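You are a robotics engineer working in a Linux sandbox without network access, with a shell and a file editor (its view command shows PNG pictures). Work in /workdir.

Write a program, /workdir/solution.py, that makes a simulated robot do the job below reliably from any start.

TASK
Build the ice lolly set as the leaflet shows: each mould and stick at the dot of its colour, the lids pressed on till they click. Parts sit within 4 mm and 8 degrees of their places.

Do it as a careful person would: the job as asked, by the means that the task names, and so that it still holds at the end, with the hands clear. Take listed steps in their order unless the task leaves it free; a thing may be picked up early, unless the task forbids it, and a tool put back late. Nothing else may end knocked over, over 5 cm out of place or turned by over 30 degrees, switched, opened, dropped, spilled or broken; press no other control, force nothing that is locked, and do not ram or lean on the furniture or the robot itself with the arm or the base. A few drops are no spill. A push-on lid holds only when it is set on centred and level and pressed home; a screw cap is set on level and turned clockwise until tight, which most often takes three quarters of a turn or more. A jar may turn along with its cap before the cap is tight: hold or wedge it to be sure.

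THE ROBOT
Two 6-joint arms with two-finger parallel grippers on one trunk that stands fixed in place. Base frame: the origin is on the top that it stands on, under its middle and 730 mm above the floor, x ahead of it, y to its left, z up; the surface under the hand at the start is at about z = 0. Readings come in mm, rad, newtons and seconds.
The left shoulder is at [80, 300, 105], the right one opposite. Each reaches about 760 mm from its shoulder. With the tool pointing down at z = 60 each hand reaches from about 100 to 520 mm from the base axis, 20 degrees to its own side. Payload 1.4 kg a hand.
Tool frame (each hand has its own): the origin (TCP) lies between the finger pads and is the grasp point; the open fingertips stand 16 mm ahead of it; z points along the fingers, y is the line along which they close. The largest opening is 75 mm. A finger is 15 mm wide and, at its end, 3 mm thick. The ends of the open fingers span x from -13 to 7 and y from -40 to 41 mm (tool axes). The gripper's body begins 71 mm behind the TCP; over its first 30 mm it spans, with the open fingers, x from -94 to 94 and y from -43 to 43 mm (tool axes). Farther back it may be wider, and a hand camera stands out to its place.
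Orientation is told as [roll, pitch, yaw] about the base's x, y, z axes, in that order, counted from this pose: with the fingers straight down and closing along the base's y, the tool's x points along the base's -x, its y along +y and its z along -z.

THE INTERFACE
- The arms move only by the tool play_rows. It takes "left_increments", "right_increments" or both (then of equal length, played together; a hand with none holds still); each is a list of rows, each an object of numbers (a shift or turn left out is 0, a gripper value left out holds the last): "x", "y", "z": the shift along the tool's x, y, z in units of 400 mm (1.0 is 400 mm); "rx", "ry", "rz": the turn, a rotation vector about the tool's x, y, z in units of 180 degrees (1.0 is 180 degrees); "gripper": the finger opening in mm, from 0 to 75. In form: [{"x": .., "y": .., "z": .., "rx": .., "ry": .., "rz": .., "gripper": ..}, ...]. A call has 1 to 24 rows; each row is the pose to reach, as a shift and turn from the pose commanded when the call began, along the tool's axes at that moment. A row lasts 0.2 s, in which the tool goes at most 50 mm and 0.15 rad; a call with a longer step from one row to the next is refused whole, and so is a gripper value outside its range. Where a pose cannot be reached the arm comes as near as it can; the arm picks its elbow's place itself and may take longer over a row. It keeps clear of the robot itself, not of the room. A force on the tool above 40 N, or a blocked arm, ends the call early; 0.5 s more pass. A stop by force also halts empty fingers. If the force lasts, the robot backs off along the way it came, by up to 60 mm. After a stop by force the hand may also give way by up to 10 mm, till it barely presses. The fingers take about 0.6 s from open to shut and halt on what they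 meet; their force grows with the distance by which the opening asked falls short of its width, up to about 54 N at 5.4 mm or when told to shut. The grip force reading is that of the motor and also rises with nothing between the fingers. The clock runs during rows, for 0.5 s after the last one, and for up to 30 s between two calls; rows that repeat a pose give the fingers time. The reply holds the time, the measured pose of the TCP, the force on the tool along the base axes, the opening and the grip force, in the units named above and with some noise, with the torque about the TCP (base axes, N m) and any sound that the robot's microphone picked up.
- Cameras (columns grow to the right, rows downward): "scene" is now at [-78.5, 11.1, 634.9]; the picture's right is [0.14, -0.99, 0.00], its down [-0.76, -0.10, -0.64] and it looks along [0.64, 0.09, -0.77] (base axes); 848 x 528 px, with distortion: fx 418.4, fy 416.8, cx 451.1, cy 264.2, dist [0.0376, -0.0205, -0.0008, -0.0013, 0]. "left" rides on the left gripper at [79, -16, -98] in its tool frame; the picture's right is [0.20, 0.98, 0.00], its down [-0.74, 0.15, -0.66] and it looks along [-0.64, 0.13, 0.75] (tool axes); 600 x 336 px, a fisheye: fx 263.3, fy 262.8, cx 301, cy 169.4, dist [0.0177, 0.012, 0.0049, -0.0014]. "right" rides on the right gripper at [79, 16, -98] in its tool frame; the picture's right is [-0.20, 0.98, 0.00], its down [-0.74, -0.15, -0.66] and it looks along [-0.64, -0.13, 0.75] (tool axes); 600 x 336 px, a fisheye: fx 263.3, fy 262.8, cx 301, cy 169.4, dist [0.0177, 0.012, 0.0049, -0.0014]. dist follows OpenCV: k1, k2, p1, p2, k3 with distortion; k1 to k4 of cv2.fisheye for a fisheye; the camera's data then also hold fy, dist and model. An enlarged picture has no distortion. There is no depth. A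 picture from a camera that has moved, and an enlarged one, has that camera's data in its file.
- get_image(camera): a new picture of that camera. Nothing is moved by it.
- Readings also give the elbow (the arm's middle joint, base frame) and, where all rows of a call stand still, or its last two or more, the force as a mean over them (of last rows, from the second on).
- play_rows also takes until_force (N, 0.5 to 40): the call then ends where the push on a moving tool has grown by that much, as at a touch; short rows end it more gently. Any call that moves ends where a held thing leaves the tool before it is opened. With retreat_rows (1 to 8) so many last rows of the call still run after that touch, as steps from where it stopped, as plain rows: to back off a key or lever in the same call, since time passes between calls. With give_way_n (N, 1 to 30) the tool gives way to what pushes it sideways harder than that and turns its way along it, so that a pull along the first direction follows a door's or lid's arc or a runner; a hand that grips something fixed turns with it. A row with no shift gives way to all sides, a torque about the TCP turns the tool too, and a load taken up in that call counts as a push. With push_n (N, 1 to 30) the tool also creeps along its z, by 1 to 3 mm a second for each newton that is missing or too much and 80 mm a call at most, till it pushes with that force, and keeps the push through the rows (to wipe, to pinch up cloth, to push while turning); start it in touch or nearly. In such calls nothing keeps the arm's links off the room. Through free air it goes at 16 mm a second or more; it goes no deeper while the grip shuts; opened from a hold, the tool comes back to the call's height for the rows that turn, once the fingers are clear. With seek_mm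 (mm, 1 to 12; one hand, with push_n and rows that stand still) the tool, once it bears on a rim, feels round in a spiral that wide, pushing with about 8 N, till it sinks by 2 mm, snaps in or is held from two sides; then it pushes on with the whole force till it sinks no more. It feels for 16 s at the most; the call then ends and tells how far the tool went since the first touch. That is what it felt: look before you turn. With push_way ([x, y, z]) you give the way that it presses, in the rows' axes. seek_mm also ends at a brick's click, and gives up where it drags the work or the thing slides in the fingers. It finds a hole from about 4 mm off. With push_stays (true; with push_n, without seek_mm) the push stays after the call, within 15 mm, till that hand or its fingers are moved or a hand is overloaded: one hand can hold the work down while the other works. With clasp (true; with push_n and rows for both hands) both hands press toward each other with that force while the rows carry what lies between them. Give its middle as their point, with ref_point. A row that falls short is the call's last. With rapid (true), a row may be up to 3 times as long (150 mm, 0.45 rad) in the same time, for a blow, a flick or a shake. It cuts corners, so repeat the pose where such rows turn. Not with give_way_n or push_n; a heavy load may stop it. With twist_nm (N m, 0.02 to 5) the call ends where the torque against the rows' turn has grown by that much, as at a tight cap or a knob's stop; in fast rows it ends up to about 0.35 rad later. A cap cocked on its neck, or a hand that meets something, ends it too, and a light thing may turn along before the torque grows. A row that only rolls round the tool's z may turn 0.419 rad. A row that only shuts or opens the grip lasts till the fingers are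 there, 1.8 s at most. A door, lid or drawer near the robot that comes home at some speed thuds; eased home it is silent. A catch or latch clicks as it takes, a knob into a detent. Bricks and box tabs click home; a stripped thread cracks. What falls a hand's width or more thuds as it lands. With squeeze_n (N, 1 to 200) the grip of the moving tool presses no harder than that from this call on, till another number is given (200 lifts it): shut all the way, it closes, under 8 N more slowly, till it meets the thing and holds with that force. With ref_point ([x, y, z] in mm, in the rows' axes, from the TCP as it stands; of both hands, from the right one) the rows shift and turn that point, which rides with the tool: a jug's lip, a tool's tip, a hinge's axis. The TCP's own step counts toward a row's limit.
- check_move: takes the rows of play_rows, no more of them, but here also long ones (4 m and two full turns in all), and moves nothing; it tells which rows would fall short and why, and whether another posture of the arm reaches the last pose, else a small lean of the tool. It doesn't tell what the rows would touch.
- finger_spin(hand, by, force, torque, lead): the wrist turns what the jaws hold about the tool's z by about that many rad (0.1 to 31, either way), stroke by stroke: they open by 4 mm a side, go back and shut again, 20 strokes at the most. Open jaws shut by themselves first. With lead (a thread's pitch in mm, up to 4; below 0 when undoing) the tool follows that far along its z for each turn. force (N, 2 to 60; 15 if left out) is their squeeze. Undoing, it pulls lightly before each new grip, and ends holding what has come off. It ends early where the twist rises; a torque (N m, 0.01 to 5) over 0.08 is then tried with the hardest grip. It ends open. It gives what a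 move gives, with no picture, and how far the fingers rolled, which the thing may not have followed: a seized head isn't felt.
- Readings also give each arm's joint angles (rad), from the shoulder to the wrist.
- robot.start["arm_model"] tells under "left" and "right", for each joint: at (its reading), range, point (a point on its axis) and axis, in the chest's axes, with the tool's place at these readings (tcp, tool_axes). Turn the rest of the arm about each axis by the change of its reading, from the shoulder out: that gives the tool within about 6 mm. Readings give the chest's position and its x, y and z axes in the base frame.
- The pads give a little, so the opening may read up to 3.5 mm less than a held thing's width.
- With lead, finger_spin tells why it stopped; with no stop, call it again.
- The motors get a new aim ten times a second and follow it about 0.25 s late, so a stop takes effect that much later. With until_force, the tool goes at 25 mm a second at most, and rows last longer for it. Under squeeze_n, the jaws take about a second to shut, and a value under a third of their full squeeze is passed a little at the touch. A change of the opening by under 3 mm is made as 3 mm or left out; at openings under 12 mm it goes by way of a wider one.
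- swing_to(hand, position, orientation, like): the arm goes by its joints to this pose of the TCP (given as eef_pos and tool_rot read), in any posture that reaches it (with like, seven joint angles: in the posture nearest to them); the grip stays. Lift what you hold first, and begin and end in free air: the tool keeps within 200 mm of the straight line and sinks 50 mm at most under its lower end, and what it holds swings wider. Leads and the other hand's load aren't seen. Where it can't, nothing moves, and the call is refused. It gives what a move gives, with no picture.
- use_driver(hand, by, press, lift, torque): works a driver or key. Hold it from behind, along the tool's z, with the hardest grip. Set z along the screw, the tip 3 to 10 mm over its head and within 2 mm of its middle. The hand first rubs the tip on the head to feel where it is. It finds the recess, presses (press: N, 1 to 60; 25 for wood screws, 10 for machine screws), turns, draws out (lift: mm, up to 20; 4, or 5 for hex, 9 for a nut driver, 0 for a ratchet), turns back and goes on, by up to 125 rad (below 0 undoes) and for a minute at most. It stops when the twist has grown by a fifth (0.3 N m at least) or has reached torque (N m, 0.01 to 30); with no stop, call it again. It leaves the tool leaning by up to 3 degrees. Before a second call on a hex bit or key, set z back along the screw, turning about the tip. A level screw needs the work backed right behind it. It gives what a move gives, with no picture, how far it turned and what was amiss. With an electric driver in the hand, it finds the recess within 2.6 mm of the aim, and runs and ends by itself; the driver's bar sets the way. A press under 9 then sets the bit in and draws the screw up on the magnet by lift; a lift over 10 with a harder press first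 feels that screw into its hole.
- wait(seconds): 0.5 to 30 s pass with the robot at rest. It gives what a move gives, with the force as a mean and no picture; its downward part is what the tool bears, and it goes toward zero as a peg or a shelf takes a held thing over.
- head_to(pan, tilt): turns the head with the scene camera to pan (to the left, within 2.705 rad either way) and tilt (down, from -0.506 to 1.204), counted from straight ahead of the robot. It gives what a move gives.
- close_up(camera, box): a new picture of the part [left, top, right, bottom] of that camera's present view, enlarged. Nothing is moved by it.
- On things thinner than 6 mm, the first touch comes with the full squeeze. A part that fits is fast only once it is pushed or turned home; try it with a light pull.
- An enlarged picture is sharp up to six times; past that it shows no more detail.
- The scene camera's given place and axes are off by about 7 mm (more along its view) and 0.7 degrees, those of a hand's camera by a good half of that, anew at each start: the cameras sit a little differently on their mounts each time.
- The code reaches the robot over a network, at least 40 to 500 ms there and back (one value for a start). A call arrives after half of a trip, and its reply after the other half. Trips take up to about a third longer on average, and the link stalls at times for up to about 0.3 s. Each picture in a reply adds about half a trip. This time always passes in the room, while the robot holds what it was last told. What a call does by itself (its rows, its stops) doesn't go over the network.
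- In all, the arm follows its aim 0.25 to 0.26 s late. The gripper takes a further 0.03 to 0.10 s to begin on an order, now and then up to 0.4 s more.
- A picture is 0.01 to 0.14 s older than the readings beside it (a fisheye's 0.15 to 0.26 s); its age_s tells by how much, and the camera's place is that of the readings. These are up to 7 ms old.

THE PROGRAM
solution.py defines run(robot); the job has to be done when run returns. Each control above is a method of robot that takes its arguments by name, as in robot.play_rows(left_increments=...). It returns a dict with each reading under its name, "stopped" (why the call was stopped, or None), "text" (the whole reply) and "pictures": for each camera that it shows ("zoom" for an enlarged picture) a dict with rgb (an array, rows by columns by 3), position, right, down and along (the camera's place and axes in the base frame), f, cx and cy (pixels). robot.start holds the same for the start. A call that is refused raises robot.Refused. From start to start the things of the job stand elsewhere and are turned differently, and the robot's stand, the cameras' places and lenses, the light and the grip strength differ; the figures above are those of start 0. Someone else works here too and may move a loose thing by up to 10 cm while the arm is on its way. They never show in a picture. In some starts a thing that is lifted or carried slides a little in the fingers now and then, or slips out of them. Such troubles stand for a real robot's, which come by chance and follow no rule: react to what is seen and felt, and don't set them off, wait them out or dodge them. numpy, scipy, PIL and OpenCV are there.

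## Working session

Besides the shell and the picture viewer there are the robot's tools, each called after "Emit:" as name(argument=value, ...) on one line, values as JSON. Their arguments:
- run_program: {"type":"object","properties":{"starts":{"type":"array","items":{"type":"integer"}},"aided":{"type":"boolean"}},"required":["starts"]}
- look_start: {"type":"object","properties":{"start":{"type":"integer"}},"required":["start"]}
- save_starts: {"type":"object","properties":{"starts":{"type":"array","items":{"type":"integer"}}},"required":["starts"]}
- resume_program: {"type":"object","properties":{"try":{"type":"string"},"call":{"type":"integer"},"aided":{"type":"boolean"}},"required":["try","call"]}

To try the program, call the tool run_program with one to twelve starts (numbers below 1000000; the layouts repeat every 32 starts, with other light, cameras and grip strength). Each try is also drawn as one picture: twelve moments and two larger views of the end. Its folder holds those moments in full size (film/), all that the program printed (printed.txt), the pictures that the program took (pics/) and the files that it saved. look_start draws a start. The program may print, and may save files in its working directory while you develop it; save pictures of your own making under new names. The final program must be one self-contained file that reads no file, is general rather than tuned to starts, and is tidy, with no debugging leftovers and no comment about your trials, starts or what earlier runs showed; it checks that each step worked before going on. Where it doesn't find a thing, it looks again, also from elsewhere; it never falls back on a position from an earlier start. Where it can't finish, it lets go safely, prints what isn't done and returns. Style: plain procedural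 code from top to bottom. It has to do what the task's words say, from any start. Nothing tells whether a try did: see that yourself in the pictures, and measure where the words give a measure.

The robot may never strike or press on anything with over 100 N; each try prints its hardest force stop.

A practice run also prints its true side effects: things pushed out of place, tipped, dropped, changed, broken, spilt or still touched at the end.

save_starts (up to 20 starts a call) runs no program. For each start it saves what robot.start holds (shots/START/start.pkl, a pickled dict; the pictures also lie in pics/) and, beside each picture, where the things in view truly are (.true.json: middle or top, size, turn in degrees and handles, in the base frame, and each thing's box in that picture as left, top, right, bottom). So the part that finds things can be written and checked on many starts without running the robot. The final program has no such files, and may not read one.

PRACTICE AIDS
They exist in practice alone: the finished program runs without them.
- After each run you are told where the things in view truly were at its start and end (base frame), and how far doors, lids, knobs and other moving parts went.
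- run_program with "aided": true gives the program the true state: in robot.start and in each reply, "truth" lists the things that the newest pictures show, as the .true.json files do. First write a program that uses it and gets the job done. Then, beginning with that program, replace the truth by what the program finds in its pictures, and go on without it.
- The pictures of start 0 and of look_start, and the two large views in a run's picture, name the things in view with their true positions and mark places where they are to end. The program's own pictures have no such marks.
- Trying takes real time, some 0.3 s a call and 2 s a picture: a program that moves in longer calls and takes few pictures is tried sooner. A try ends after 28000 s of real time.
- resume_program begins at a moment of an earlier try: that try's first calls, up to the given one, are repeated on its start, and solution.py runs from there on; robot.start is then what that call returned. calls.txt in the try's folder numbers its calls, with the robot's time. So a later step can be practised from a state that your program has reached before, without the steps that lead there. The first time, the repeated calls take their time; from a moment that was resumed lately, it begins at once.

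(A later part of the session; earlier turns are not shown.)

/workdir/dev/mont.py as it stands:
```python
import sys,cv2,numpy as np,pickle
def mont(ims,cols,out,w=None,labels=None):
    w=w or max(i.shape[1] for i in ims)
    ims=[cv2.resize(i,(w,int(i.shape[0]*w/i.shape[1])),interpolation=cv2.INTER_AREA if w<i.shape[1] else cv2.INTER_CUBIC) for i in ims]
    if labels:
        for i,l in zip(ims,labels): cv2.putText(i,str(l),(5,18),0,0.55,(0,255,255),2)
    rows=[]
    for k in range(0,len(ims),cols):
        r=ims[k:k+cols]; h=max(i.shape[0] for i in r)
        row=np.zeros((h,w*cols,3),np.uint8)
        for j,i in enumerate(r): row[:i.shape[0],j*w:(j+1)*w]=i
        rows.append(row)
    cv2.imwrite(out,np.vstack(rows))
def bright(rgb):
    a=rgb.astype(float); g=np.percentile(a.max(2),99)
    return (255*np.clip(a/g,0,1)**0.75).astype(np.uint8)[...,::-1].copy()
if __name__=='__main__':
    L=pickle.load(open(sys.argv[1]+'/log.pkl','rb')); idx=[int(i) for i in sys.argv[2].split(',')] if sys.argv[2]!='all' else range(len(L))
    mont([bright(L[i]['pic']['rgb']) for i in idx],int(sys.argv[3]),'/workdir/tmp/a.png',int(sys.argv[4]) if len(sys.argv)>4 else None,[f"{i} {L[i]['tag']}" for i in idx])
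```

```bash
cd /workdir; cat dev/fit0.py; python3 -c "
import pickle
for r in ['008_start3','009_start8','010_start2']:
    L=pickle.load(open(f'runs/{r}/log.pkl','rb'))
    print(r,[(i,l['tag'],l['cam']) for i,l in enumerate(L)][:70])
"; ls shots/0 shots/0/pics
```

```text
from base import *
def ring(z,w,l,r,at=(0,0),n=3):
    r=max(r,1e-3); out=[]
    for k,(sx,sy) in enumerate([(1,1),(-1,1),(-1,-1),(1,-1)]):
        for a in (np.linspace(0,np.pi/2,n+1) if n else [np.pi/4])+np.full(1,k*np.pi/2):
            out.append([at[0]+sx*(w/2-r)+r*np.cos(a),at[1]+sy*(l/2-r)+r*np.sin(a),z])
    return np.array(out)
def circ(z,d,at=(0,0),n=24):
    a=np.arange(n)*2*np.pi/n; return np.stack([at[0]+d/2*np.cos(a),at[1]+d/2*np.sin(a),z+0*a],1)
def unit(v): return v/(np.linalg.norm(v,axis=-1,keepdims=True)+1e-12)
def loft(rings,first=(0,0,-1),last=(0,0,1),caps=(True,True)):
    """edges (a,b,n1,n2) and triangles"""
    P=np.array(rings); Q=np.roll(P,-1,1); m=P.shape[1]
    N=unit(np.cross(Q[1:]-P[:-1],P[1:]-Q[:-1]))
    A=np.concatenate([np.tile(first,(1,m,1)),N,np.tile(last,(1,m,1))])
    e=[np.stack([P,Q,A[:-1],A[1:]],2).reshape(-1,4,3),np.stack([P[:-1],P[1:],np.roll(N,1,1),N],2).reshape(-1,4,3)]
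    t=[np.stack([P[:-1],Q[:-1],Q[1:]],2).reshape(-1,3,3),np.stack([P[:-1],Q[1:],P[1:]],2).reshape(-1,3,3)]
    for cap,R in zip(caps,(P[0][::-1],P[-1])):
        if cap: t.append(np.stack([np.tile(R[0],(m-2,1)),R[1:-1],R[2:]],1))
    return np.concatenate(e),np.concatenate(t)
def mark(R):
    up=np.tile([0,0,1.],(len(R),1)); return np.stack([R,np.roll(R,-1,0),up,0*up],1),np.zeros((0,3,3))
def join(*parts): return np.concatenate([p[0] for p in parts]),np.concatenate([p[1] for p in parts])
def app(T,P): return P@T[:3,:3].T+T[:3,3]
def cam_pose(p):
    U,_,V=np.linalg.svd(np.array([p['right'],p['down'],p['along']]).T); return pose(U@V,p['position'])
def proj(p,c):
    x=c[...,0]/np.maximum(c[...,2],1e-3);y=c[...,1]/np.maximum(c[...,2],1e-3)
    if p.get('model')=='fisheye':
        r=np.hypot(c[...,0],c[...,1])+1e-9;t=np.arctan2(r,c[...,2]);k=p['dist'];td=t*(1+k[0]*t**2+k[1]*t**4+k[2]*t**6+k[3]*t**8)
        x=c[...,0]*td/r;y=c[...,1]*td/r
    elif 'dist' in p:
        k=p['dist'];r2=np.minimum(x*x+y*y,2.5);g=1+k[0]*r2+k[1]*r2*r2+k[4]*r2**3
        x,y=x*g+2*k[2]*x*y+k[3]*(r2+2*x*x),y*g+k[2]*(r2+2*y*y)+2*k[3]*x*y
    return np.stack([p['f']*x+p['cx'],p.get('fy',p['f'])*y+p['cy']],-1)
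def hidden(P,tris,slack=0.3):
    """P, tris in camera frame"""
    a,b,c=tris[:,0],tris[:,1],tris[:,2]; n1,n2,n3=np.cross(a,b),np.cross(b,c),np.cross(c,a); det=(n1*c).sum(1)
    k=det<-1e-6
    if not k.any(): return np.zeros(len(P),bool)
    d=np.linalg.norm(P,axis=1); U=P/d[:,None]
    s1,s2,s3=U@n1[k].T,U@n2[k].T,U@n3[k].T
    return ((s1<=0)&(s2<=0)&(s3<=0)&((s1+s2+s3)*(d-slack)[:,None]<det[k])).any(1)
def samples(p,C,shape,T,tris,gap=6):
    E=shape[0]; M=inv(C)@T; a=app(M,E[:,0]);b=app(M,E[:,1]); n1=E[:,2]@M[:3,:3].T;n2=E[:,3]@M[:3,:3].T
    v=unit(a+b); f1=(n1*v).sum(1);f2=(n2*v).sum(1); sharp=(n1*n2).sum(1)<0.8
    ok=((f1*f2<0)|(sharp&(f1<=0)&(f2<=0)&(f1<0)))&(a[:,2]>20)&(b[:,2]>20)
    ln=np.linalg.norm(proj(p,a)-proj(p,b),axis=1)
    cnt=np.where(ok,np.floor(np.minimum(ln,2000)/gap+0.6),0).astype(int); idx=np.repeat(np.arange(len(E)),cnt)
    fr=(np.arange(len(idx))-np.repeat(np.cumsum(cnt)-cnt,cnt)+0.5)/cnt[idx]
    P=a[idx]+(b-a)[idx]*fr[:,None]; uv=proj(p,P); H,W=p['rgb'].shape[:2]
    k=(uv[:,0]>3)&(uv[:,0]<W-4)&(uv[:,1]>3)&(uv[:,1]<H-4)
    idx,fr,P,uv=idx[k],fr[k],P[k],uv[k]
    k=~hidden(P+0.05*(n1+n2)[idx],app(inv(C),tris))
    idx,fr,P,uv=idx[k],fr[k],P[k],uv[k]
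    t=unit(proj(p,P+0.01*unit(b-a)[idx])-uv)
    return idx,fr,uv,np.stack([t[:,1],-t[:,0]],1)
def prep(p):
    if 'img' not in p:
        a=p['rgb'].astype(np.float32); a=np.sqrt(a/np.percentile(a.max(2),95)+0.02)
        p['img']=cv2.GaussianBlur(a,(0,0),0.8)
    return p['img']
def peaks(p,uv,n,R):
    s=np.arange(-R-2,R+3); t=np.stack([-n[:,1],n[:,0]],1); img=prep(p)
    prof=0
    for o in (-1.5,0,1.5):
        g=(uv[:,None]+o*t[:,None]+s[None,:,None]*n[:,None]).astype(np.float32)
        prof=prof+cv2.remap(img,g[...,0],g[...,1],cv2.INTER_LINEAR,borderMode=cv2.BORDER_REPLICATE)/3
    G=np.linalg.norm(prof[:,2:]-prof[:,:-2],axis=2)
    l,c,r=G[:,:-2],G[:,1:-1],G[:,2:]
    pos=s[2:-2]+0.5*(l-r)/np.minimum(l-2*c+r,-1e-9)
    return pos,np.where((c>l)&(c>=r)&(c>0.02),c,0)
def twist(d,c): 
    R=rv(d[3:]); return pose(R,d[:3]+c-R@c)
def draw(p,C,things,scale=1):
    import mont
    im=mont.bright(p['rgb']); im=cv2.resize(im,None,fx=scale,fy=scale,interpolation=cv2.INTER_CUBIC)
    tris=np.concatenate([app(T,s[1]) for s,T in things])
    for s,T in things:
        for u,v in samples(p,C,s,T,tris,4)[2]: cv2.circle(im,(int(((u+.5)*scale-.5)*16),int(((v+.5)*scale-.5)*16)),12,(0,0,255),-1,cv2.LINE_AA,4)
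    return im
def bundle(x0,build,views,prior,sig=(4,3,2,1.5,1,1,1),gap=6,verbose=False):
    """build(x)->(things, cams)"""
    x=np.array(x0,float); x0=x.copy()
    for s in sig:
        things,cams=build(x); tris=np.concatenate([app(T,sh[1]) for sh,T in things]); S=[]
        for vi,p in enumerate(views):
            for ti,(sh,T) in enumerate(things):
                idx,fr,uv,n=samples(p,cams[vi],sh,T,tris,gap)
                if len(idx)==0: continue
                pos,st=peaks(p,uv,n,int(3*s)+1); w=np.minimum(st,0.15)**0.7*np.exp(-0.5*(pos/(1.3*s))**2); k=w.argmax(1); i=np.arange(len(k))
                S.append((vi,ti,idx,fr,uv,n,pos[i,k],np.minimum(st[i,k]/0.1,1)))
        def pred(x):
            things,cams=build(x); out=[]
            for vi,ti,idx,fr,uv,n,_,_ in S:
                E=things[ti][0][0]; P=E[idx,0]+(E[idx,1]-E[idx,0])*fr[:,None]
                out.append(((proj(views[vi],app(inv(cams[vi])@things[ti][1],P))-uv)*n).sum(1))
            return np.concatenate(out)
        y=np.concatenate([a[6] for a in S]); w0=np.concatenate([a[7] for a in S])
        J=np.stack([pred(x+1e-4*e)/1e-4 for e in np.eye(len(x))],1); d=np.zeros(len(x))
        for it in range(5):
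            r=y-J@d; w=w0/(1+(r/(0.6*s))**2)**2
            H=J.T@(J*w[:,None])+np.diag(1/prior**2); d=np.linalg.solve(H,J.T@(w*y)+(x0-x)/prior**2)
        x+=d
    r=y-J@d
    return x,dict(n=len(y),inl=np.mean((abs(r)<1)&(w0>0.2)),rms=np.sqrt(np.sum(w*r*r)/w.sum()),sd=np.sqrt(np.diag(inv(H))))
BASE0=dict(pz=12,bev=2.8,pr=3,rw=25.7,rl=42.1,rr=3.6,rh=18,rwt=23.5,rlt=39.8,rz=16,rwi=19.6,rli=36,sx=132,sw=16.7,sl=64.7,sr=4.5,swt=11.5,slt=59.5,swi=8.55,sli=56.55,sz=24.5,dy=-33,dd=12,x0=-100,pitch=40)
def base_shape(d):
    z=d['pz'];b=d['bev']
    parts=[loft([ring(b-b*np.cos(a),296-2*b+2*b*np.sin(a),90-2*b+2*b*np.sin(a),d['pr']*np.sin(a)) for a in np.linspace(0,np.pi/2,4)]+[ring(z-b+b*np.sin(a),296-2*b+2*b*np.cos(a),90-2*b+2*b*np.cos(a),d['pr']*np.cos(a)) for a in np.linspace(0,np.pi/2,4)])]
    for i in range(5):
        at=(d['x0']+d['pitch']*i,0)
        parts.append(loft([ring(z,d['rw'],d['rl'],d['rr'],at),ring(d['rh'],d['rw'],d['rl'],d['rr'],at),ring(d['rh'],d['rwt'],d['rlt'],2,at),ring(d['rz'],d['rwi'],d['rli'],0.5,at),ring(z,d['rwi'],d['rli'],0.5,at)],first=(0,0,1),caps=(0,0)))
        parts.append(mark(circ(z+0.1,d['dd'],(at[0],d['dy']),12)))
    for s in(-1,1):
        at=(s*d['sx'],0)
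        parts.append(loft([ring(z,d['sw'],d['sl'],d['sr'],at),ring(26,d['sw'],d['sl'],d['sr'],at),ring(26,d['swt'],d['slt'],1.5,at),ring(d['sz'],d['swi'],d['sli'],0.3,at),ring(z,d['swi'],d['sli'],0.3,at)],first=(0,0,1),caps=(0,0)))
    return join(*parts)
def coarse(p,C,things,centre,sd,rounds=(8,6,4,3,2),N=3000,seed=0):
    """annealed search of the camera's pose"""
    rng=np.random.default_rng(seed); tris=np.concatenate([app(T,sh[1]) for sh,T in things]); P=[];nn=[]
    for sh,T in things:
        idx,fr,uv,n=samples(p,C,sh,T,tris,8); E=sh[0]; P.append(app(T,E[idx,0]+(E[idx,1]-E[idx,0])*fr[:,None])); nn.append(n)
    P=np.concatenate(P);n=np.concatenate(nn); uv=proj(p,app(inv(C),P))
    J=np.stack([(proj(p,app(inv(twist(1e-4*e,centre)@C),P))-uv)/1e-4 for e in np.eye(6)],0)
    img=prep(p); gx=cv2.Sobel(img,-1,1,0)/4;gy=cv2.Sobel(img,-1,0,1)/4
    b=np.round(np.arctan2(n[:,1],n[:,0])/np.pi*8).astype(int)%8
    M=[]
    for k in range(8):
        a=k*np.pi/8; g=np.linalg.norm(gx*np.cos(a)+gy*np.sin(a),axis=2); o=np.linalg.norm(gy*np.cos(a)-gx*np.sin(a),axis=2); M.append(np.clip(g-o-0.01,0,0.1))
    mu=np.zeros(6);cov=np.diag(sd**2); H,W=gx.shape[:2]
    for s in rounds:
        B=np.array([cv2.GaussianBlur(m,(0,0),s*0.6) for m in M])
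        for it in range(2):
            D=rng.multivariate_normal(mu,cov,N); q=np.rint(uv+np.einsum('dk,kpc->dpc',D,J)).astype(int)
            sc=B[b,np.clip(q[...,1],0,H-1),np.clip(q[...,0],0,W-1)].mean(1); e=D[np.argsort(-sc)[:N//30]]
            mu=e.mean(0);cov=np.cov(e.T)*1.5
    return twist(mu,centre)@C
008_start3 [(0, '', 'scene'), (1, '', 'scene'), (2, 'base1', 'scene'), (3, 'base2', 'scene'), (4, 'deck1', 'scene'), (5, 'deck2', 'scene'), (6, 'frames', 'scene'), (7, 'filler', 'scene'), (8, 'lids', 'scene'), (9, 'sticks', 'scene'), (10, 'kin', 'right'), (11, 'kinzoom', 'right'), (12, 'kin', 'right'), (13, 'kinzoom', 'right'), (14, 'kin', 'right'), (15, 'kinzoom', 'right'), (16, 'kin', 'right'), (17, 'kin', 'right'), (18, 'kin', 'right'), (19, 'kin', 'right'), (20, 'kin', 'right'), (21, 'kin', 'right'), (22, 'kin', 'right'), (23, 'kin', 'right'), (24, 'kin', 'right'), (25, 'kin', 'right'), (26, 'kin', 'right'), (27, 'kin', 'left'), (28, 'kinzoom', 'left'), (29, 'kin', 'left'), (30, 'kinzoom', 'left'), (31, 'kin', 'left'), (32, 'kinzoom', 'left'), (33, 'kin', 'left'), (34, 'kin', 'left'), (35, 'kin', 'left'), (36, 'kin', 'left'), (37, 'kin', 'left'), (38, 'kin', 'left'), (39, 'kin', 'left'), (40, 'kin', 'left'), (41, 'kin', 'left'), (42, 'kin', 'left'), (43, 'kin', 'left')]
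009_start8 [(0, 'filler-wide', 'right'), (1, 'filler', 'right'), (2, 'filler-wide', 'right'), (3, 'filler', 'right'), (4, 'filler-wide', 'right'), (5, 'filler', 'right'), (6, 'filler-wide', 'right'), (7, 'filler', 'right'), (8, 'frame-wide', 'right'), (9, 'frame', 'right'), (10, 'frame-wide', 'right'), (11, 'frame', 'right'), (12, 'frame-wide', 'right'), (13, 'frame', 'right'), (14, 'frame-wide', 'right'), (15, 'frame', 'right'), (16, 'lid-wide', 'left'), (17, 'lid', 'left'), (18, 'lid-wide', 'left'), (19, 'lid', 'left'), (20, 'lying-wide', 'left'), (21, 'lying', 'left'), (22, 'lying-wide', 'left'), (23, 'lying', 'left'), (24, 'stick-wide', 'left'), (25, 'stick', 'left'), (26, 'stick-wide', 'left'), (27, 'stick', 'left'), (28, 'mould-wide', 'left'), (29, 'mould', 'left'), (30, 'mould-wide', 'left'), (31, 'mould', 'left'), (32, 'mould-wide', 'left'), (33, 'mould', 'left')]
010_start2 [(0, '', 'scene'), (1, 'base', 'scene'), (2, 'kin', 'right'), (3, 'kinzoom', 'right'), (4, 'kin', 'right'), (5, 'kinzoom', 'right'), (6, 'kin', 'right'), (7, 'kinzoom', 'right'), (8, 'kin', 'right'), (9, 'kinzoom', 'right'), (10, 'kin', 'right'), (11, 'kinzoom', 'right'), (12, 'kin', 'right'), (13, 'kinzoom', 'right'), (14, 'kin', 'right'), (15, 'kinzoom', 'right'), (16, 'kin', 'right'), (17, 'kinzoom', 'right'), (18, 'kin', 'right'), (19, 'kinzoom', 'right'), (20, 'kin', 'right'), (21, 'kinzoom', 'right'), (22, 'kin', 'right'), (23, 'kinzoom', 'right'), (24, 'kin', 'right'), (25, 'kinzoom', 'right'), (26, 'kin', 'right'), (27, 'kinzoom', 'right'), (28, 'kin', 'right'), (29, 'kinzoom', 'right'), (30, 'kin', 'right'), (31, 'kinzoom', 'right'), (32, 'kin', 'right'), (33, 'kinzoom', 'right'), (34, 'kin', 'right'), (35, 'kinzoom', 'right'), (36, 'kin', 'right'), (37, 'kinzoom', 'right'), (38, 'kin',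 'right'), (39, 'kinzoom', 'right'), (40, 'kin', 'right'), (41, 'kinzoom', 'right'), (42, 'kin', 'right'), (43, 'kinzoom', 'right'), (44, 'kin', 'right'), (45, 'kinzoom', 'right'), (46, 'kin', 'right'), (47, 'kinzoom', 'right'), (48, 'kin', 'right'), (49, 'kinzoom', 'right'), (50, 'kin', 'left'), (51, 'kinzoom', 'left'), (52, 'kin', 'left'), (53, 'kinzoom', 'left'), (54, 'kin', 'left'), (55, 'kinzoom', 'left'), (56, 'kin', 'left'), (57, 'kinzoom', 'left'), (58, 'kin', 'left'), (59, 'kinzoom', 'left'), (60, 'kin', 'left'), (61, 'kinzoom', 'left'), (62, 'kin', 'left'), (63, 'kinzoom', 'left'), (64, 'kin', 'left'), (65, 'kinzoom', 'left'), (66, 'kin', 'left'), (67, 'kinzoom', 'left'), (68, 'kin', 'left'), (69, 'kinzoom', 'left')]
shots/0:
pics
start.pkl

shots/0/pics:
000_left.json
000_left.png
000_left.true.json
000_right.json
000_right.png
000_right.true.json
000_scene.json
000_scene.png
000_scene.true.json
```

View /workdir/start0/pics/000_scene.png

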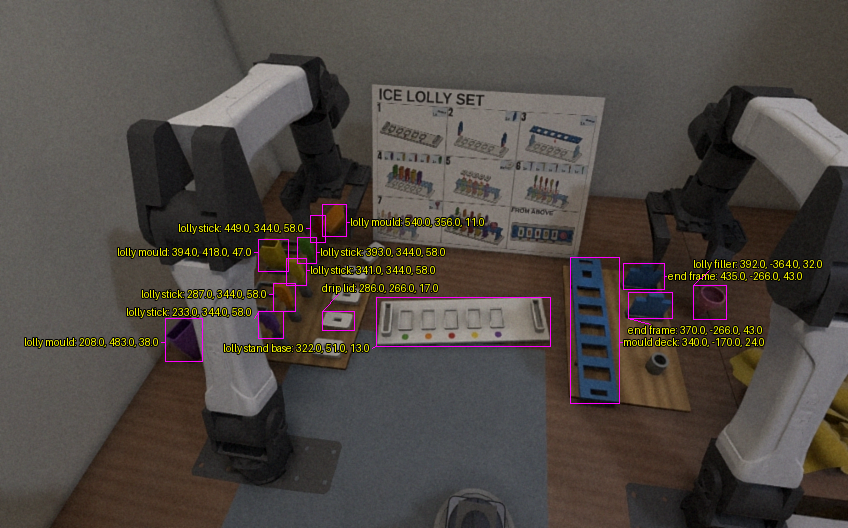

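```bash
cd /workdir; python3 dev/mont.py runs/009_start8 1,3,5,7,9,11,13,15,17,19,21,23,25,27,29,31 4 440; cp tmp/a.png tmp/b.png;  python3 dev/mont.py runs/008_start3 0,4,5,6,7,8 2 848
```

```text
(no output)
```

View /workdir/tmp/b.png

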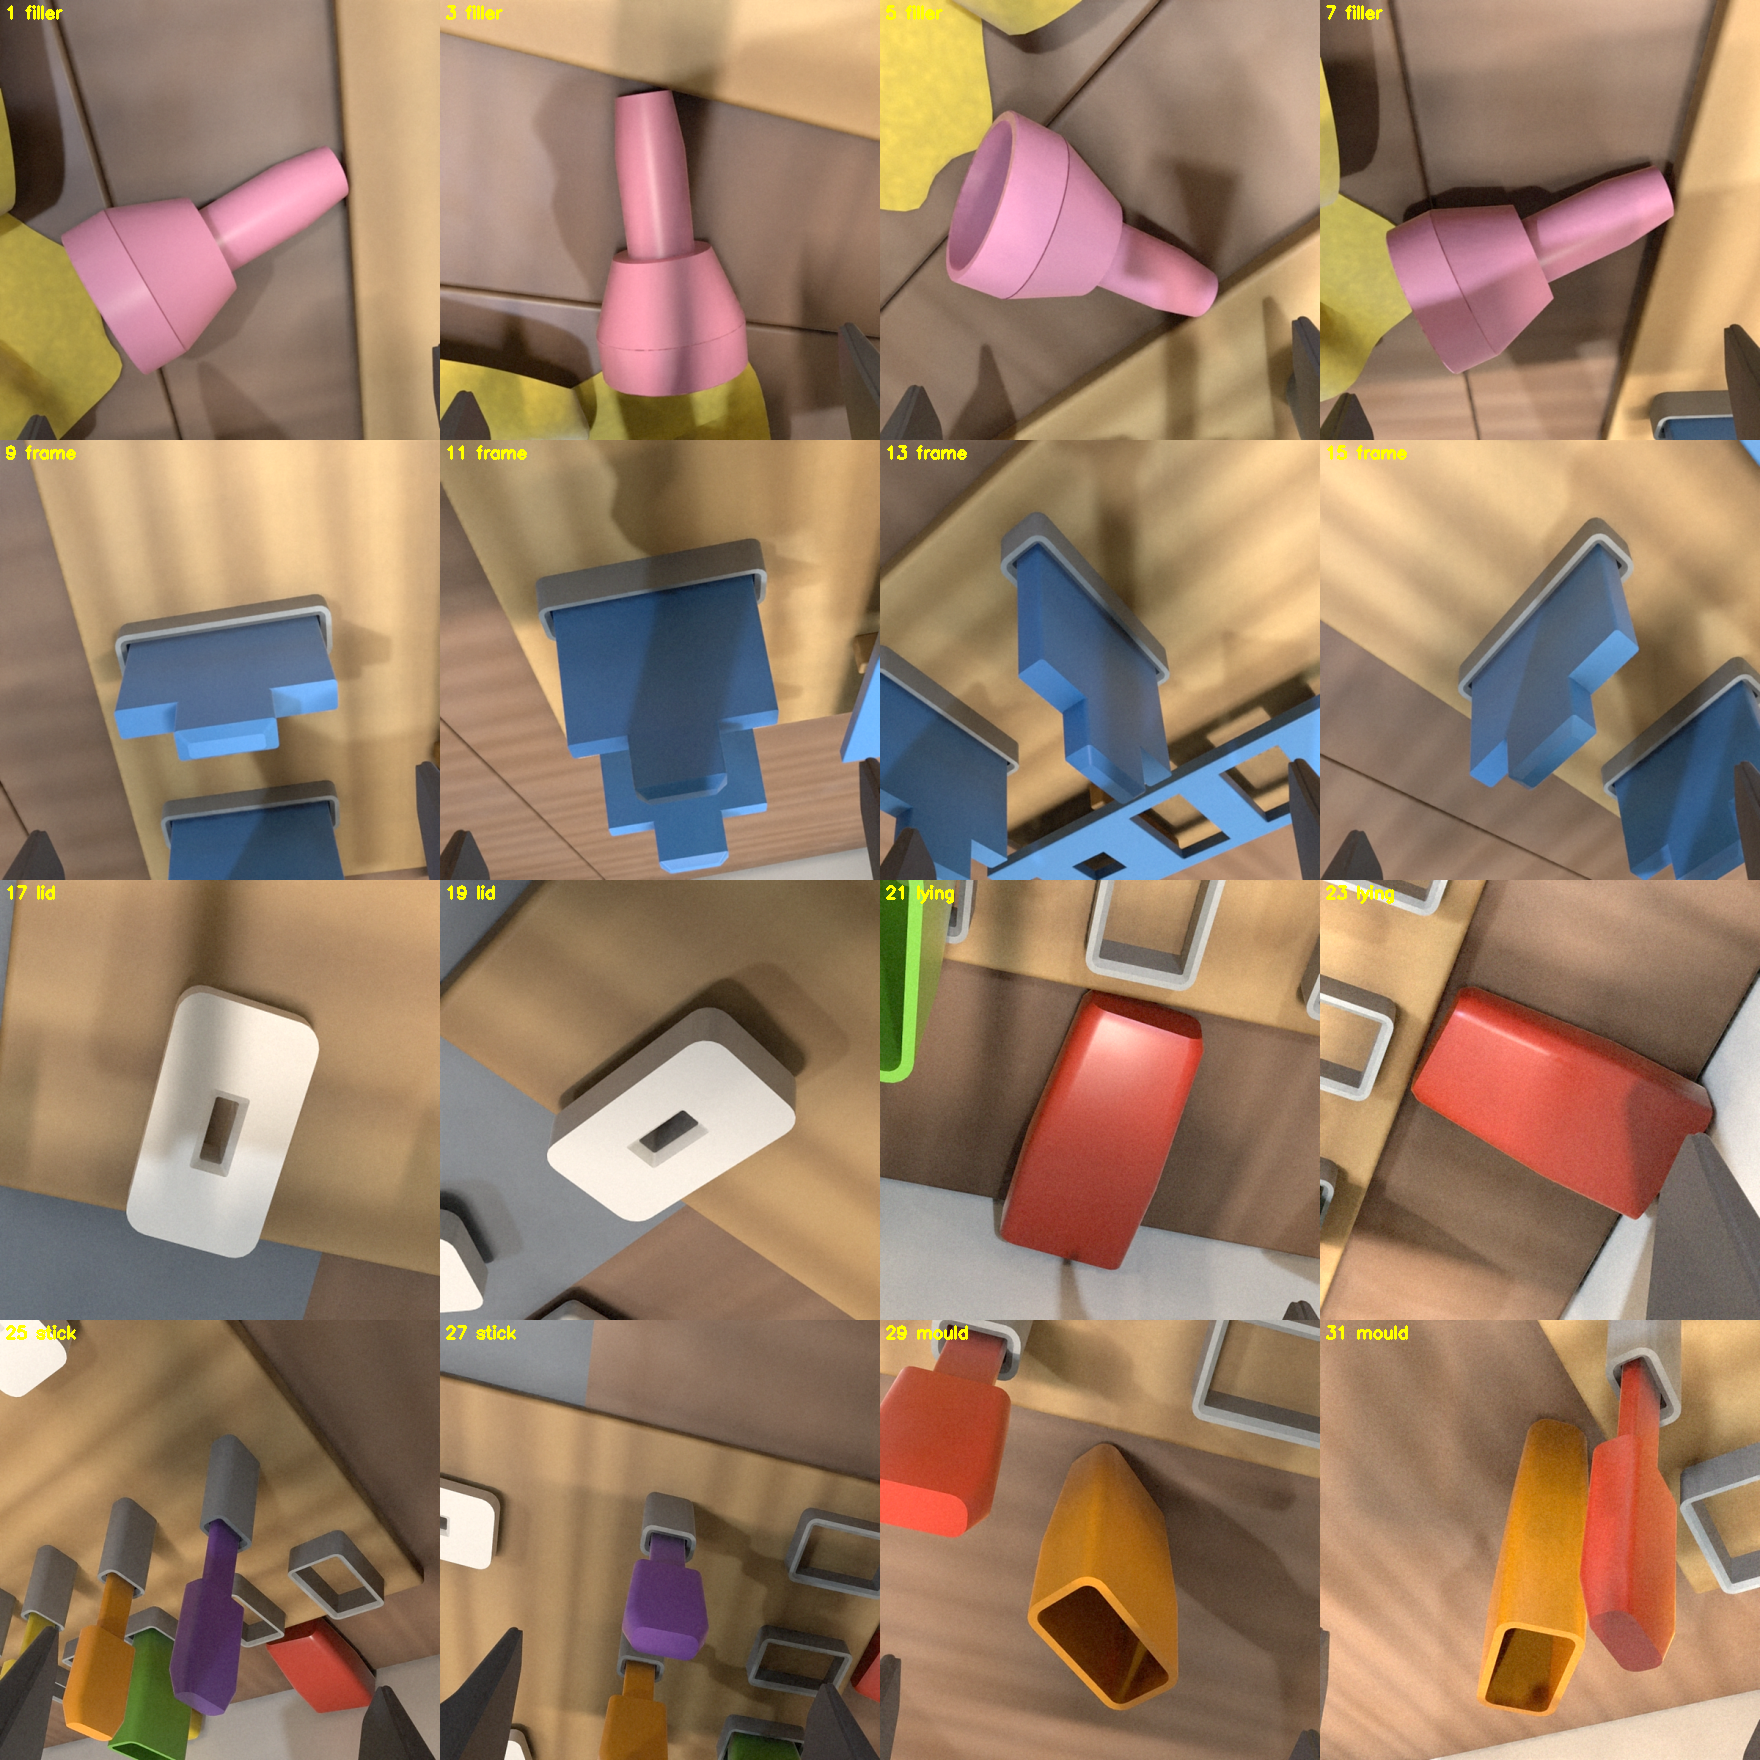

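View /workdir/tmp/a.png

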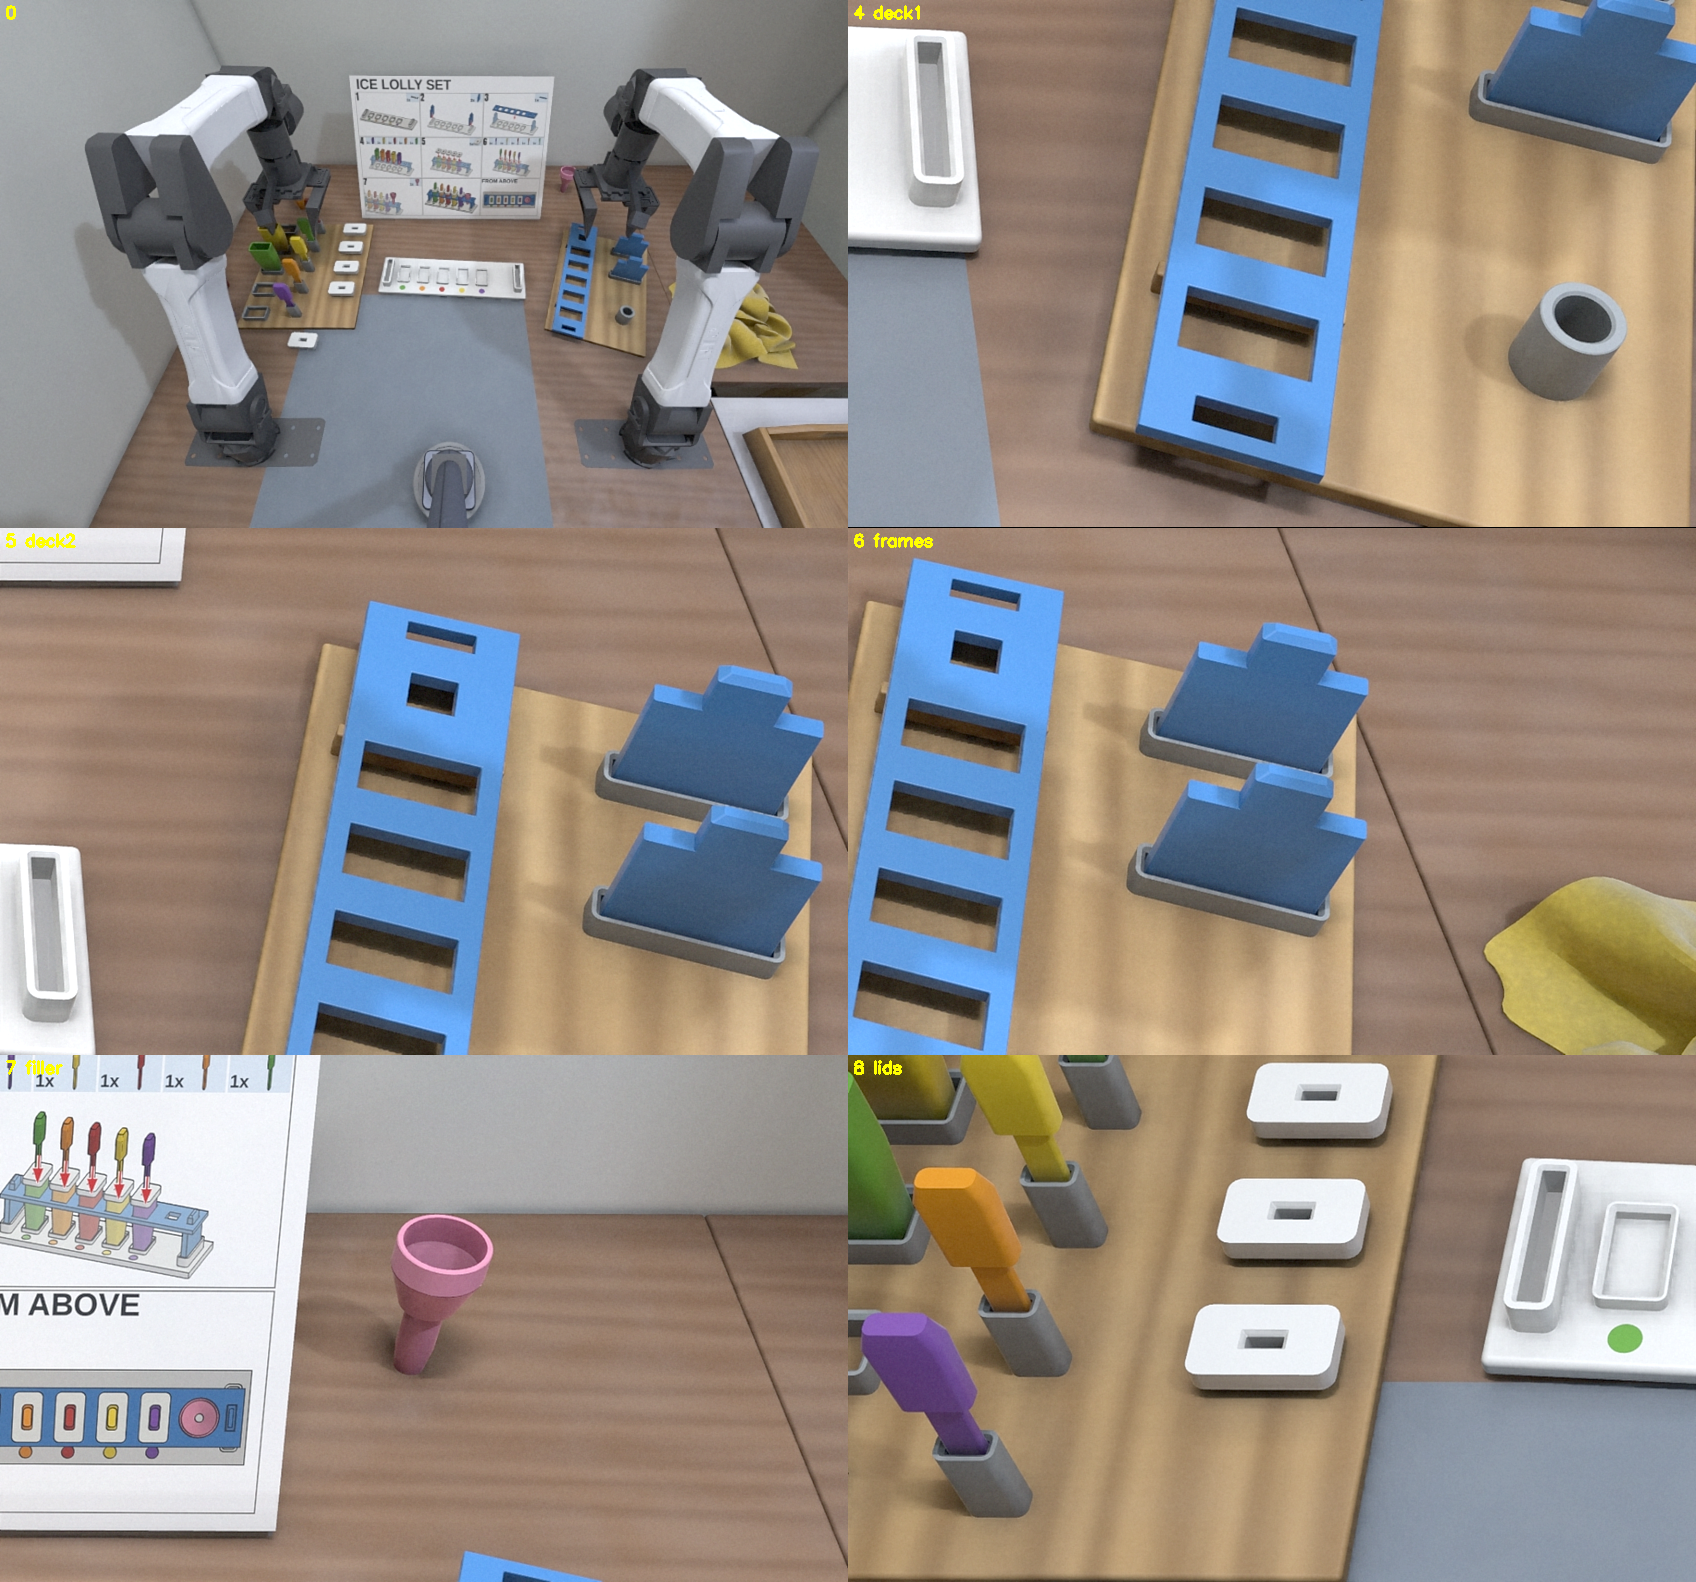

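```bash
cd /workdir; python3 - <<'E'
import json,pickle
for s in (8,3):
    for c in ('scene',):
        d=json.load(open(f'shots/{s}/pics/000_{c}.true.json'))
        for t in (d if isinstance(d,list) else d.get('things',d)): print(s,t)
L=pickle.load(open('runs/009_start8/log.pkl','rb'))
print({k:v for k,v in L[1]['pic'].items() if k!='rgb'})
E
cat dev/e4.py | head -30; cat dev/t5.py
```

```text
8 {'name': 'lolly stand base', 'centre': [330.0, 50.0, 13.0], 'size': [296.0, 90.0, 26.0], 'yaw': -90.0, 'tilt': 0, 'foot_top_z': [0.0, 26.0], 'box': [394, 201, 566, 273]}
8 {'name': 'end frame', 'centre': [359.0, -290.0, 43.0], 'size': [8.0, 56.0, 68.0], 'yaw': -5.0, 'tilt': 0, 'foot_top_z': [9.0, 77.0], 'box': [661, 232, 710, 260]}
8 {'name': 'end frame', 'centre': [424.0, -296.0, 43.0], 'size': [8.0, 56.0, 68.0], 'yaw': -5.0, 'tilt': 0, 'foot_top_z': [9.0, 77.0], 'box': [663, 201, 710, 230]}
8 {'name': 'mould deck', 'centre': [337.0, -192.0, 24.0], 'size': [286.0, 56.0, 6.0], 'yaw': -5.0, 'tilt': 0, 'foot_top_z': [21.0, 27.0], 'box': [593, 185, 645, 332]}
8 {'name': 'lolly mould', 'centre': [342.0, 437.0, 47.0], 'size': [22.0, 40.0, 75.0], 'yaw': 0.0, 'tilt': 0, 'foot_top_z': [9.0, 84.0], 'box': [276, 163, 287, 195]}
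8 {'name': 'lolly stick', 'centre': [395.0, 364.0, 58.0], 'size': [10.0, 24.0, 98.0], 'yaw': 0.0, 'tilt': 1, 'foot_top_z': [9.0, 107.0], 'box': [307, 138, 327, 168]}
8 {'name': 'lolly mould', 'centre': [499.0, 405.0, 38.0], 'size': [22.0, 40.0, 75.0], 'yaw': 138.0, 'tilt': 0, 'foot_top_z': [0.0, 75.0], 'box': [315, 125, 328, 146]}
8 {'name': 'lolly stick', 'centre': [289.0, 363.0, 58.0], 'size': [10.0, 24.0, 98.0], 'yaw': 0.0, 'tilt': 1, 'foot_top_z': [9.0, 107.0], 'box': [283, 183, 305, 212]}
8 {'name': 'lolly mould', 'centre': [286.0, 509.0, 11.0], 'size': [22.0, 40.0, 75.0], 'yaw': 84.0, 'tilt': 87, 'foot_top_z': [-3.0, 24.0], 'box': [203, 196, 218, 216]}
8 {'name': 'lolly stick', 'centre': [451.0, 364.0, 58.0], 'size': [10.0, 24.0, 98.0], 'yaw': 0.0, 'tilt': 1, 'foot_top_z': [9.0, 107.0], 'box': [333, 132, 337, 147]}
8 {'name': 'lolly mould', 'centre': [430.0, 508.0, 11.0], 'size': [22.0, 40.0, 75.0], 'yaw': -87.0, 'tilt': 87, 'foot_top_z': [-3.0, 24.0], 'box': [278, 146, 287, 164]}
8 {'name': 'lolly stick', 'centre': [343.0, 363.0, 58.0], 'size': [10.0, 24.0, 98.0], 'yaw': 0.0, 'tilt': 1, 'foot_top_z': [9.0, 107.0], 'box': [296, 159, 316, 190]}
8 {'name': 'lolly mould', 'centre': [188.0, 473.0, 38.0], 'size': [22.0, 40.0, 75.0], 'yaw': -23.0, 'tilt': 0, 'foot_top_z': [0.0, 75.0], 'box': [190, 226, 231, 266]}
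8 {'name': 'lolly stick', 'centre': [235.0, 363.0, 58.0], 'size': [10.0, 24.0, 98.0], 'yaw': 0.0, 'tilt': 1, 'foot_top_z': [9.0, 107.0], 'box': [280, 211, 293, 238]}
8 {'name': 'lolly filler', 'centre': [276.0, -359.0, 13.0], 'size': [38.0, 38.0, 64.0], 'yaw': -161.0, 'tilt': 77, 'foot_top_z': [-17.0, 43.0], 'box': [702, 291, 754, 316]}
8 {'name': 'drip lid', 'centre': [253.0, 274.0, 17.0], 'size': [28.0, 48.0, 15.0], 'yaw': -4.0, 'tilt': 0, 'foot_top_z': [9.0, 24.0], 'box': [331, 233, 362, 254]}
3 {'name': 'lolly stand base', 'centre': [373.0, -4.0, 13.0], 'size': [296.0, 90.0, 26.0], 'yaw': -93.0, 'tilt': 0, 'foot_top_z': [0.0, 26.0], 'box': [391, 213, 539, 262]}
3 {'name': 'end frame', 'centre': [371.0, -357.0, 43.0], 'size': [8.0, 56.0, 68.0], 'yaw': -18.0, 'tilt': 0, 'foot_top_z': [9.0, 77.0], 'box': [628, 222, 668, 248]}
3 {'name': 'end frame', 'centre': [433.0, -377.0, 43.0], 'size': [8.0, 56.0, 68.0], 'yaw': -18.0, 'tilt': 0, 'foot_top_z': [9.0, 77.0], 'box': [632, 197, 670, 223]}
3 {'name': 'mould deck', 'centre': [372.0, -256.0, 24.0], 'size': [286.0, 56.0, 6.0], 'yaw': -18.0, 'tilt': 0, 'foot_top_z': [21.0, 27.0], 'box': [563, 184, 618, 302]}
3 {'name': 'lolly mould', 'centre': [390.0, 368.0, 47.0], 'size': [22.0, 40.0, 75.0], 'yaw': 0.0, 'tilt': 0, 'foot_top_z': [9.0, 84.0], 'box': [264, 192, 296, 223]}
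3 {'name': 'lolly stick', 'centre': [443.0, 294.0, 58.0], 'size': [10.0, 24.0, 98.0], 'yaw': 0.0, 'tilt': 1, 'foot_top_z': [9.0, 107.0], 'box': [311, 169, 329, 194]}
3 {'name': 'lolly mould', 'centre': [593.0, 366.0, 38.0], 'size': [22.0, 40.0, 75.0], 'yaw': -46.0, 'tilt': 0, 'foot_top_z': [0.0, 75.0], 'box': [307, 149, 321, 162]}
3 {'name': 'lolly stick', 'centre': [337.0, 294.0, 58.0], 'size': [10.0, 24.0, 98.0], 'yaw': 0.0, 'tilt': 1, 'foot_top_z': [9.0, 107.0], 'box': [296, 210, 317, 235]}
3 {'name': 'lolly mould', 'centre': [355.0, 467.0, 38.0], 'size': [22.0, 40.0, 75.0], 'yaw': -18.0, 'tilt': 0, 'foot_top_z': [0.0, 75.0]}
3 {'name': 'lolly stick', 'centre': [499.0, 294.0, 58.0], 'size': [10.0, 24.0, 98.0], 'yaw': 0.0, 'tilt': 1, 'foot_top_z': [9.0, 107.0], 'box': [318, 149, 335, 175]}
3 {'name': 'lolly mould', 'centre': [444.0, 368.0, 47.0], 'size': [22.0, 40.0, 75.0], 'yaw': 0.0, 'tilt': 0, 'foot_top_z': [9.0, 84.0], 'box': [272, 173, 303, 203]}
3 {'name': 'lolly stick', 'centre': [391.0, 294.0, 58.0], 'size': [10.0, 24.0, 98.0], 'yaw': 0.0, 'tilt': 1, 'foot_top_z': [9.0, 107.0], 'box': [304, 188, 323, 214]}
3 {'name': 'lolly mould', 'centre': [289.0, 431.0, 38.0], 'size': [22.0, 40.0, 75.0], 'yaw': -36.0, 'tilt': 0, 'foot_top_z': [0.0, 75.0]}
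3 {'name': 'lolly stick', 'centre': [283.0, 294.0, 58.0], 'size': [10.0, 24.0, 98.0], 'yaw': 0.0, 'tilt': 1, 'foot_top_z': [9.0, 107.0], 'box': [289, 234, 310, 258]}
3 {'name': 'lolly filler', 'centre': [653.0, -282.0, 32.0], 'size': [38.0, 38.0, 64.0], 'yaw': -179.0, 'tilt': 0, 'foot_top_z': [0.0, 64.0], 'box': [581, 124, 600, 153]}
3 {'name': 'drip lid', 'centre': [336.0, 216.0, 17.0], 'size': [28.0, 48.0, 15.0], 'yaw': 0.0, 'tilt': 0, 'foot_top_z': [9.0, 24.0], 'box': [342, 236, 369, 250]}
{'position': array([ 250.1, -342.6,  191. ]), 'right': array([ 0.203 ,  0.9781, -0.0446]), 'down': array([ 0.8746, -0.1606,  0.4574]), 'along': array([ 0.4402, -0.1319, -0.8881]), 'f': 964.6, 'cx': 317.4, 'cy': 649.3, 'age_s': 0.231}
def run(robot):
    g=Rig(robot)
    bt=[t for t in robot.start['truth'] if 'base' in t['name']][0]
    g.r=robot.head_to(pan=0,tilt=0.9)
    g.line('left',pose(p=(0,0,20))@g.cmd['left']); g.line('right',pose(p=(0,0,20))@g.cmd['right'])
    g.joint('left',tool((300,350,260),10,30))
    g.joint('right',tool((300,-350,260),-10,30))
    sc=g.pic('scene'); g.log[-1]['base']=bt
    rng=np.random.default_rng(1)
    B=np.array(bt['centre'])
    g.zoom('scene',box_at(sc,B,4),'base')
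    for h in ('right','left'):
        n=0
        while n<24:
            s=SIDE[h]
            T=aim(h,B+[0,rng.uniform(-60,60),0],rng.uniform(150,330),-s*rng.uniform(-30,130),rng.uniform(-10,45),rng.uniform(-25,25))
            if margin(T,h)<0.05 or T[2,3]<(70 if abs(T[1,3])<120 else 130) or T[0,3]>440 or abs(T[1,3])>330 or (T@[79,0,-105,1])[2]<140: continue
            q0=from_reading(g.r[h+'_joint angles'],h)
            g.joint(h,T); g.line(h,T,hold=1); p=g.pic(h,'kin'); 
            P=app(pose(rz(np.radians(bt['yaw'])),B),np.array([[-150,-45,0],[150,-45,0],[150,45,0],[-150,45,0]])); uv=project(p,P)
            lo=np.maximum(uv.min(0)-15,0);hi=np.minimum(uv.max(0)+15,[600,336])
            g.zoom(h,[*lo,*hi],'kinzoom'); g.log[-1]['q0']=q0; g.log[-1]['cmd']=T
            n+=1
        g.joint(h,tool((300,s*350,260),s*10,30))
    g.save()
def app(T,P): return P@T[:3,:3].T+T[:3,3]
from fit0 import *
import sys
for run in sys.argv[1:]:
    L=pickle.load(open(f'/workdir/runs/{run}/log.pkl','rb')); bt=L[0]['base']
    B=pose(rz(np.radians(bt['yaw'])),(*bt['centre'][:2],0)); sh=base_shape(BASE0); out=[]
    for i,e in enumerate(L):
        if e['tag'] not in('kin',): continue
        p=e['pic']; C0=cam_pose(p); h=e['cam']; z=L[i+1]['pic']
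        c=np.array(e['r'][h+'_eef_pos']); sd=np.array([6,6,6,.05,.05,.05]); best=None
        for seed in range(3):
            C=coarse(p,C0,[(sh,B)],c,sd,seed=seed,N=1500)
            x,info=bundle(np.zeros(6),lambda x:([(sh,B)],[twist(x,c)@C]),[p],sd*2,sig=(2,1.5,1),gap=4)
            x,info=bundle(x,lambda x:([(sh,B)],[twist(x,c)@C]),[z],sd*2,sig=(3,2,1.5,1,1,.7),gap=5)
            if best is None or info['inl']>best[1]['inl']: best=(twist(x,c)@C,info)
            if info['inl']>0.75: break
        out.append(dict(h=h,C=best[0],C0=C0,inl=best[1]['inl'],r=e['r'],q0=L[i+1]['q0'],cmd=L[i+1]['cmd']))
    print(run,np.array([o['inl'] for o in out]))
    pickle.dump((out,B),open(f'kin_{run}.pkl','wb'))
```

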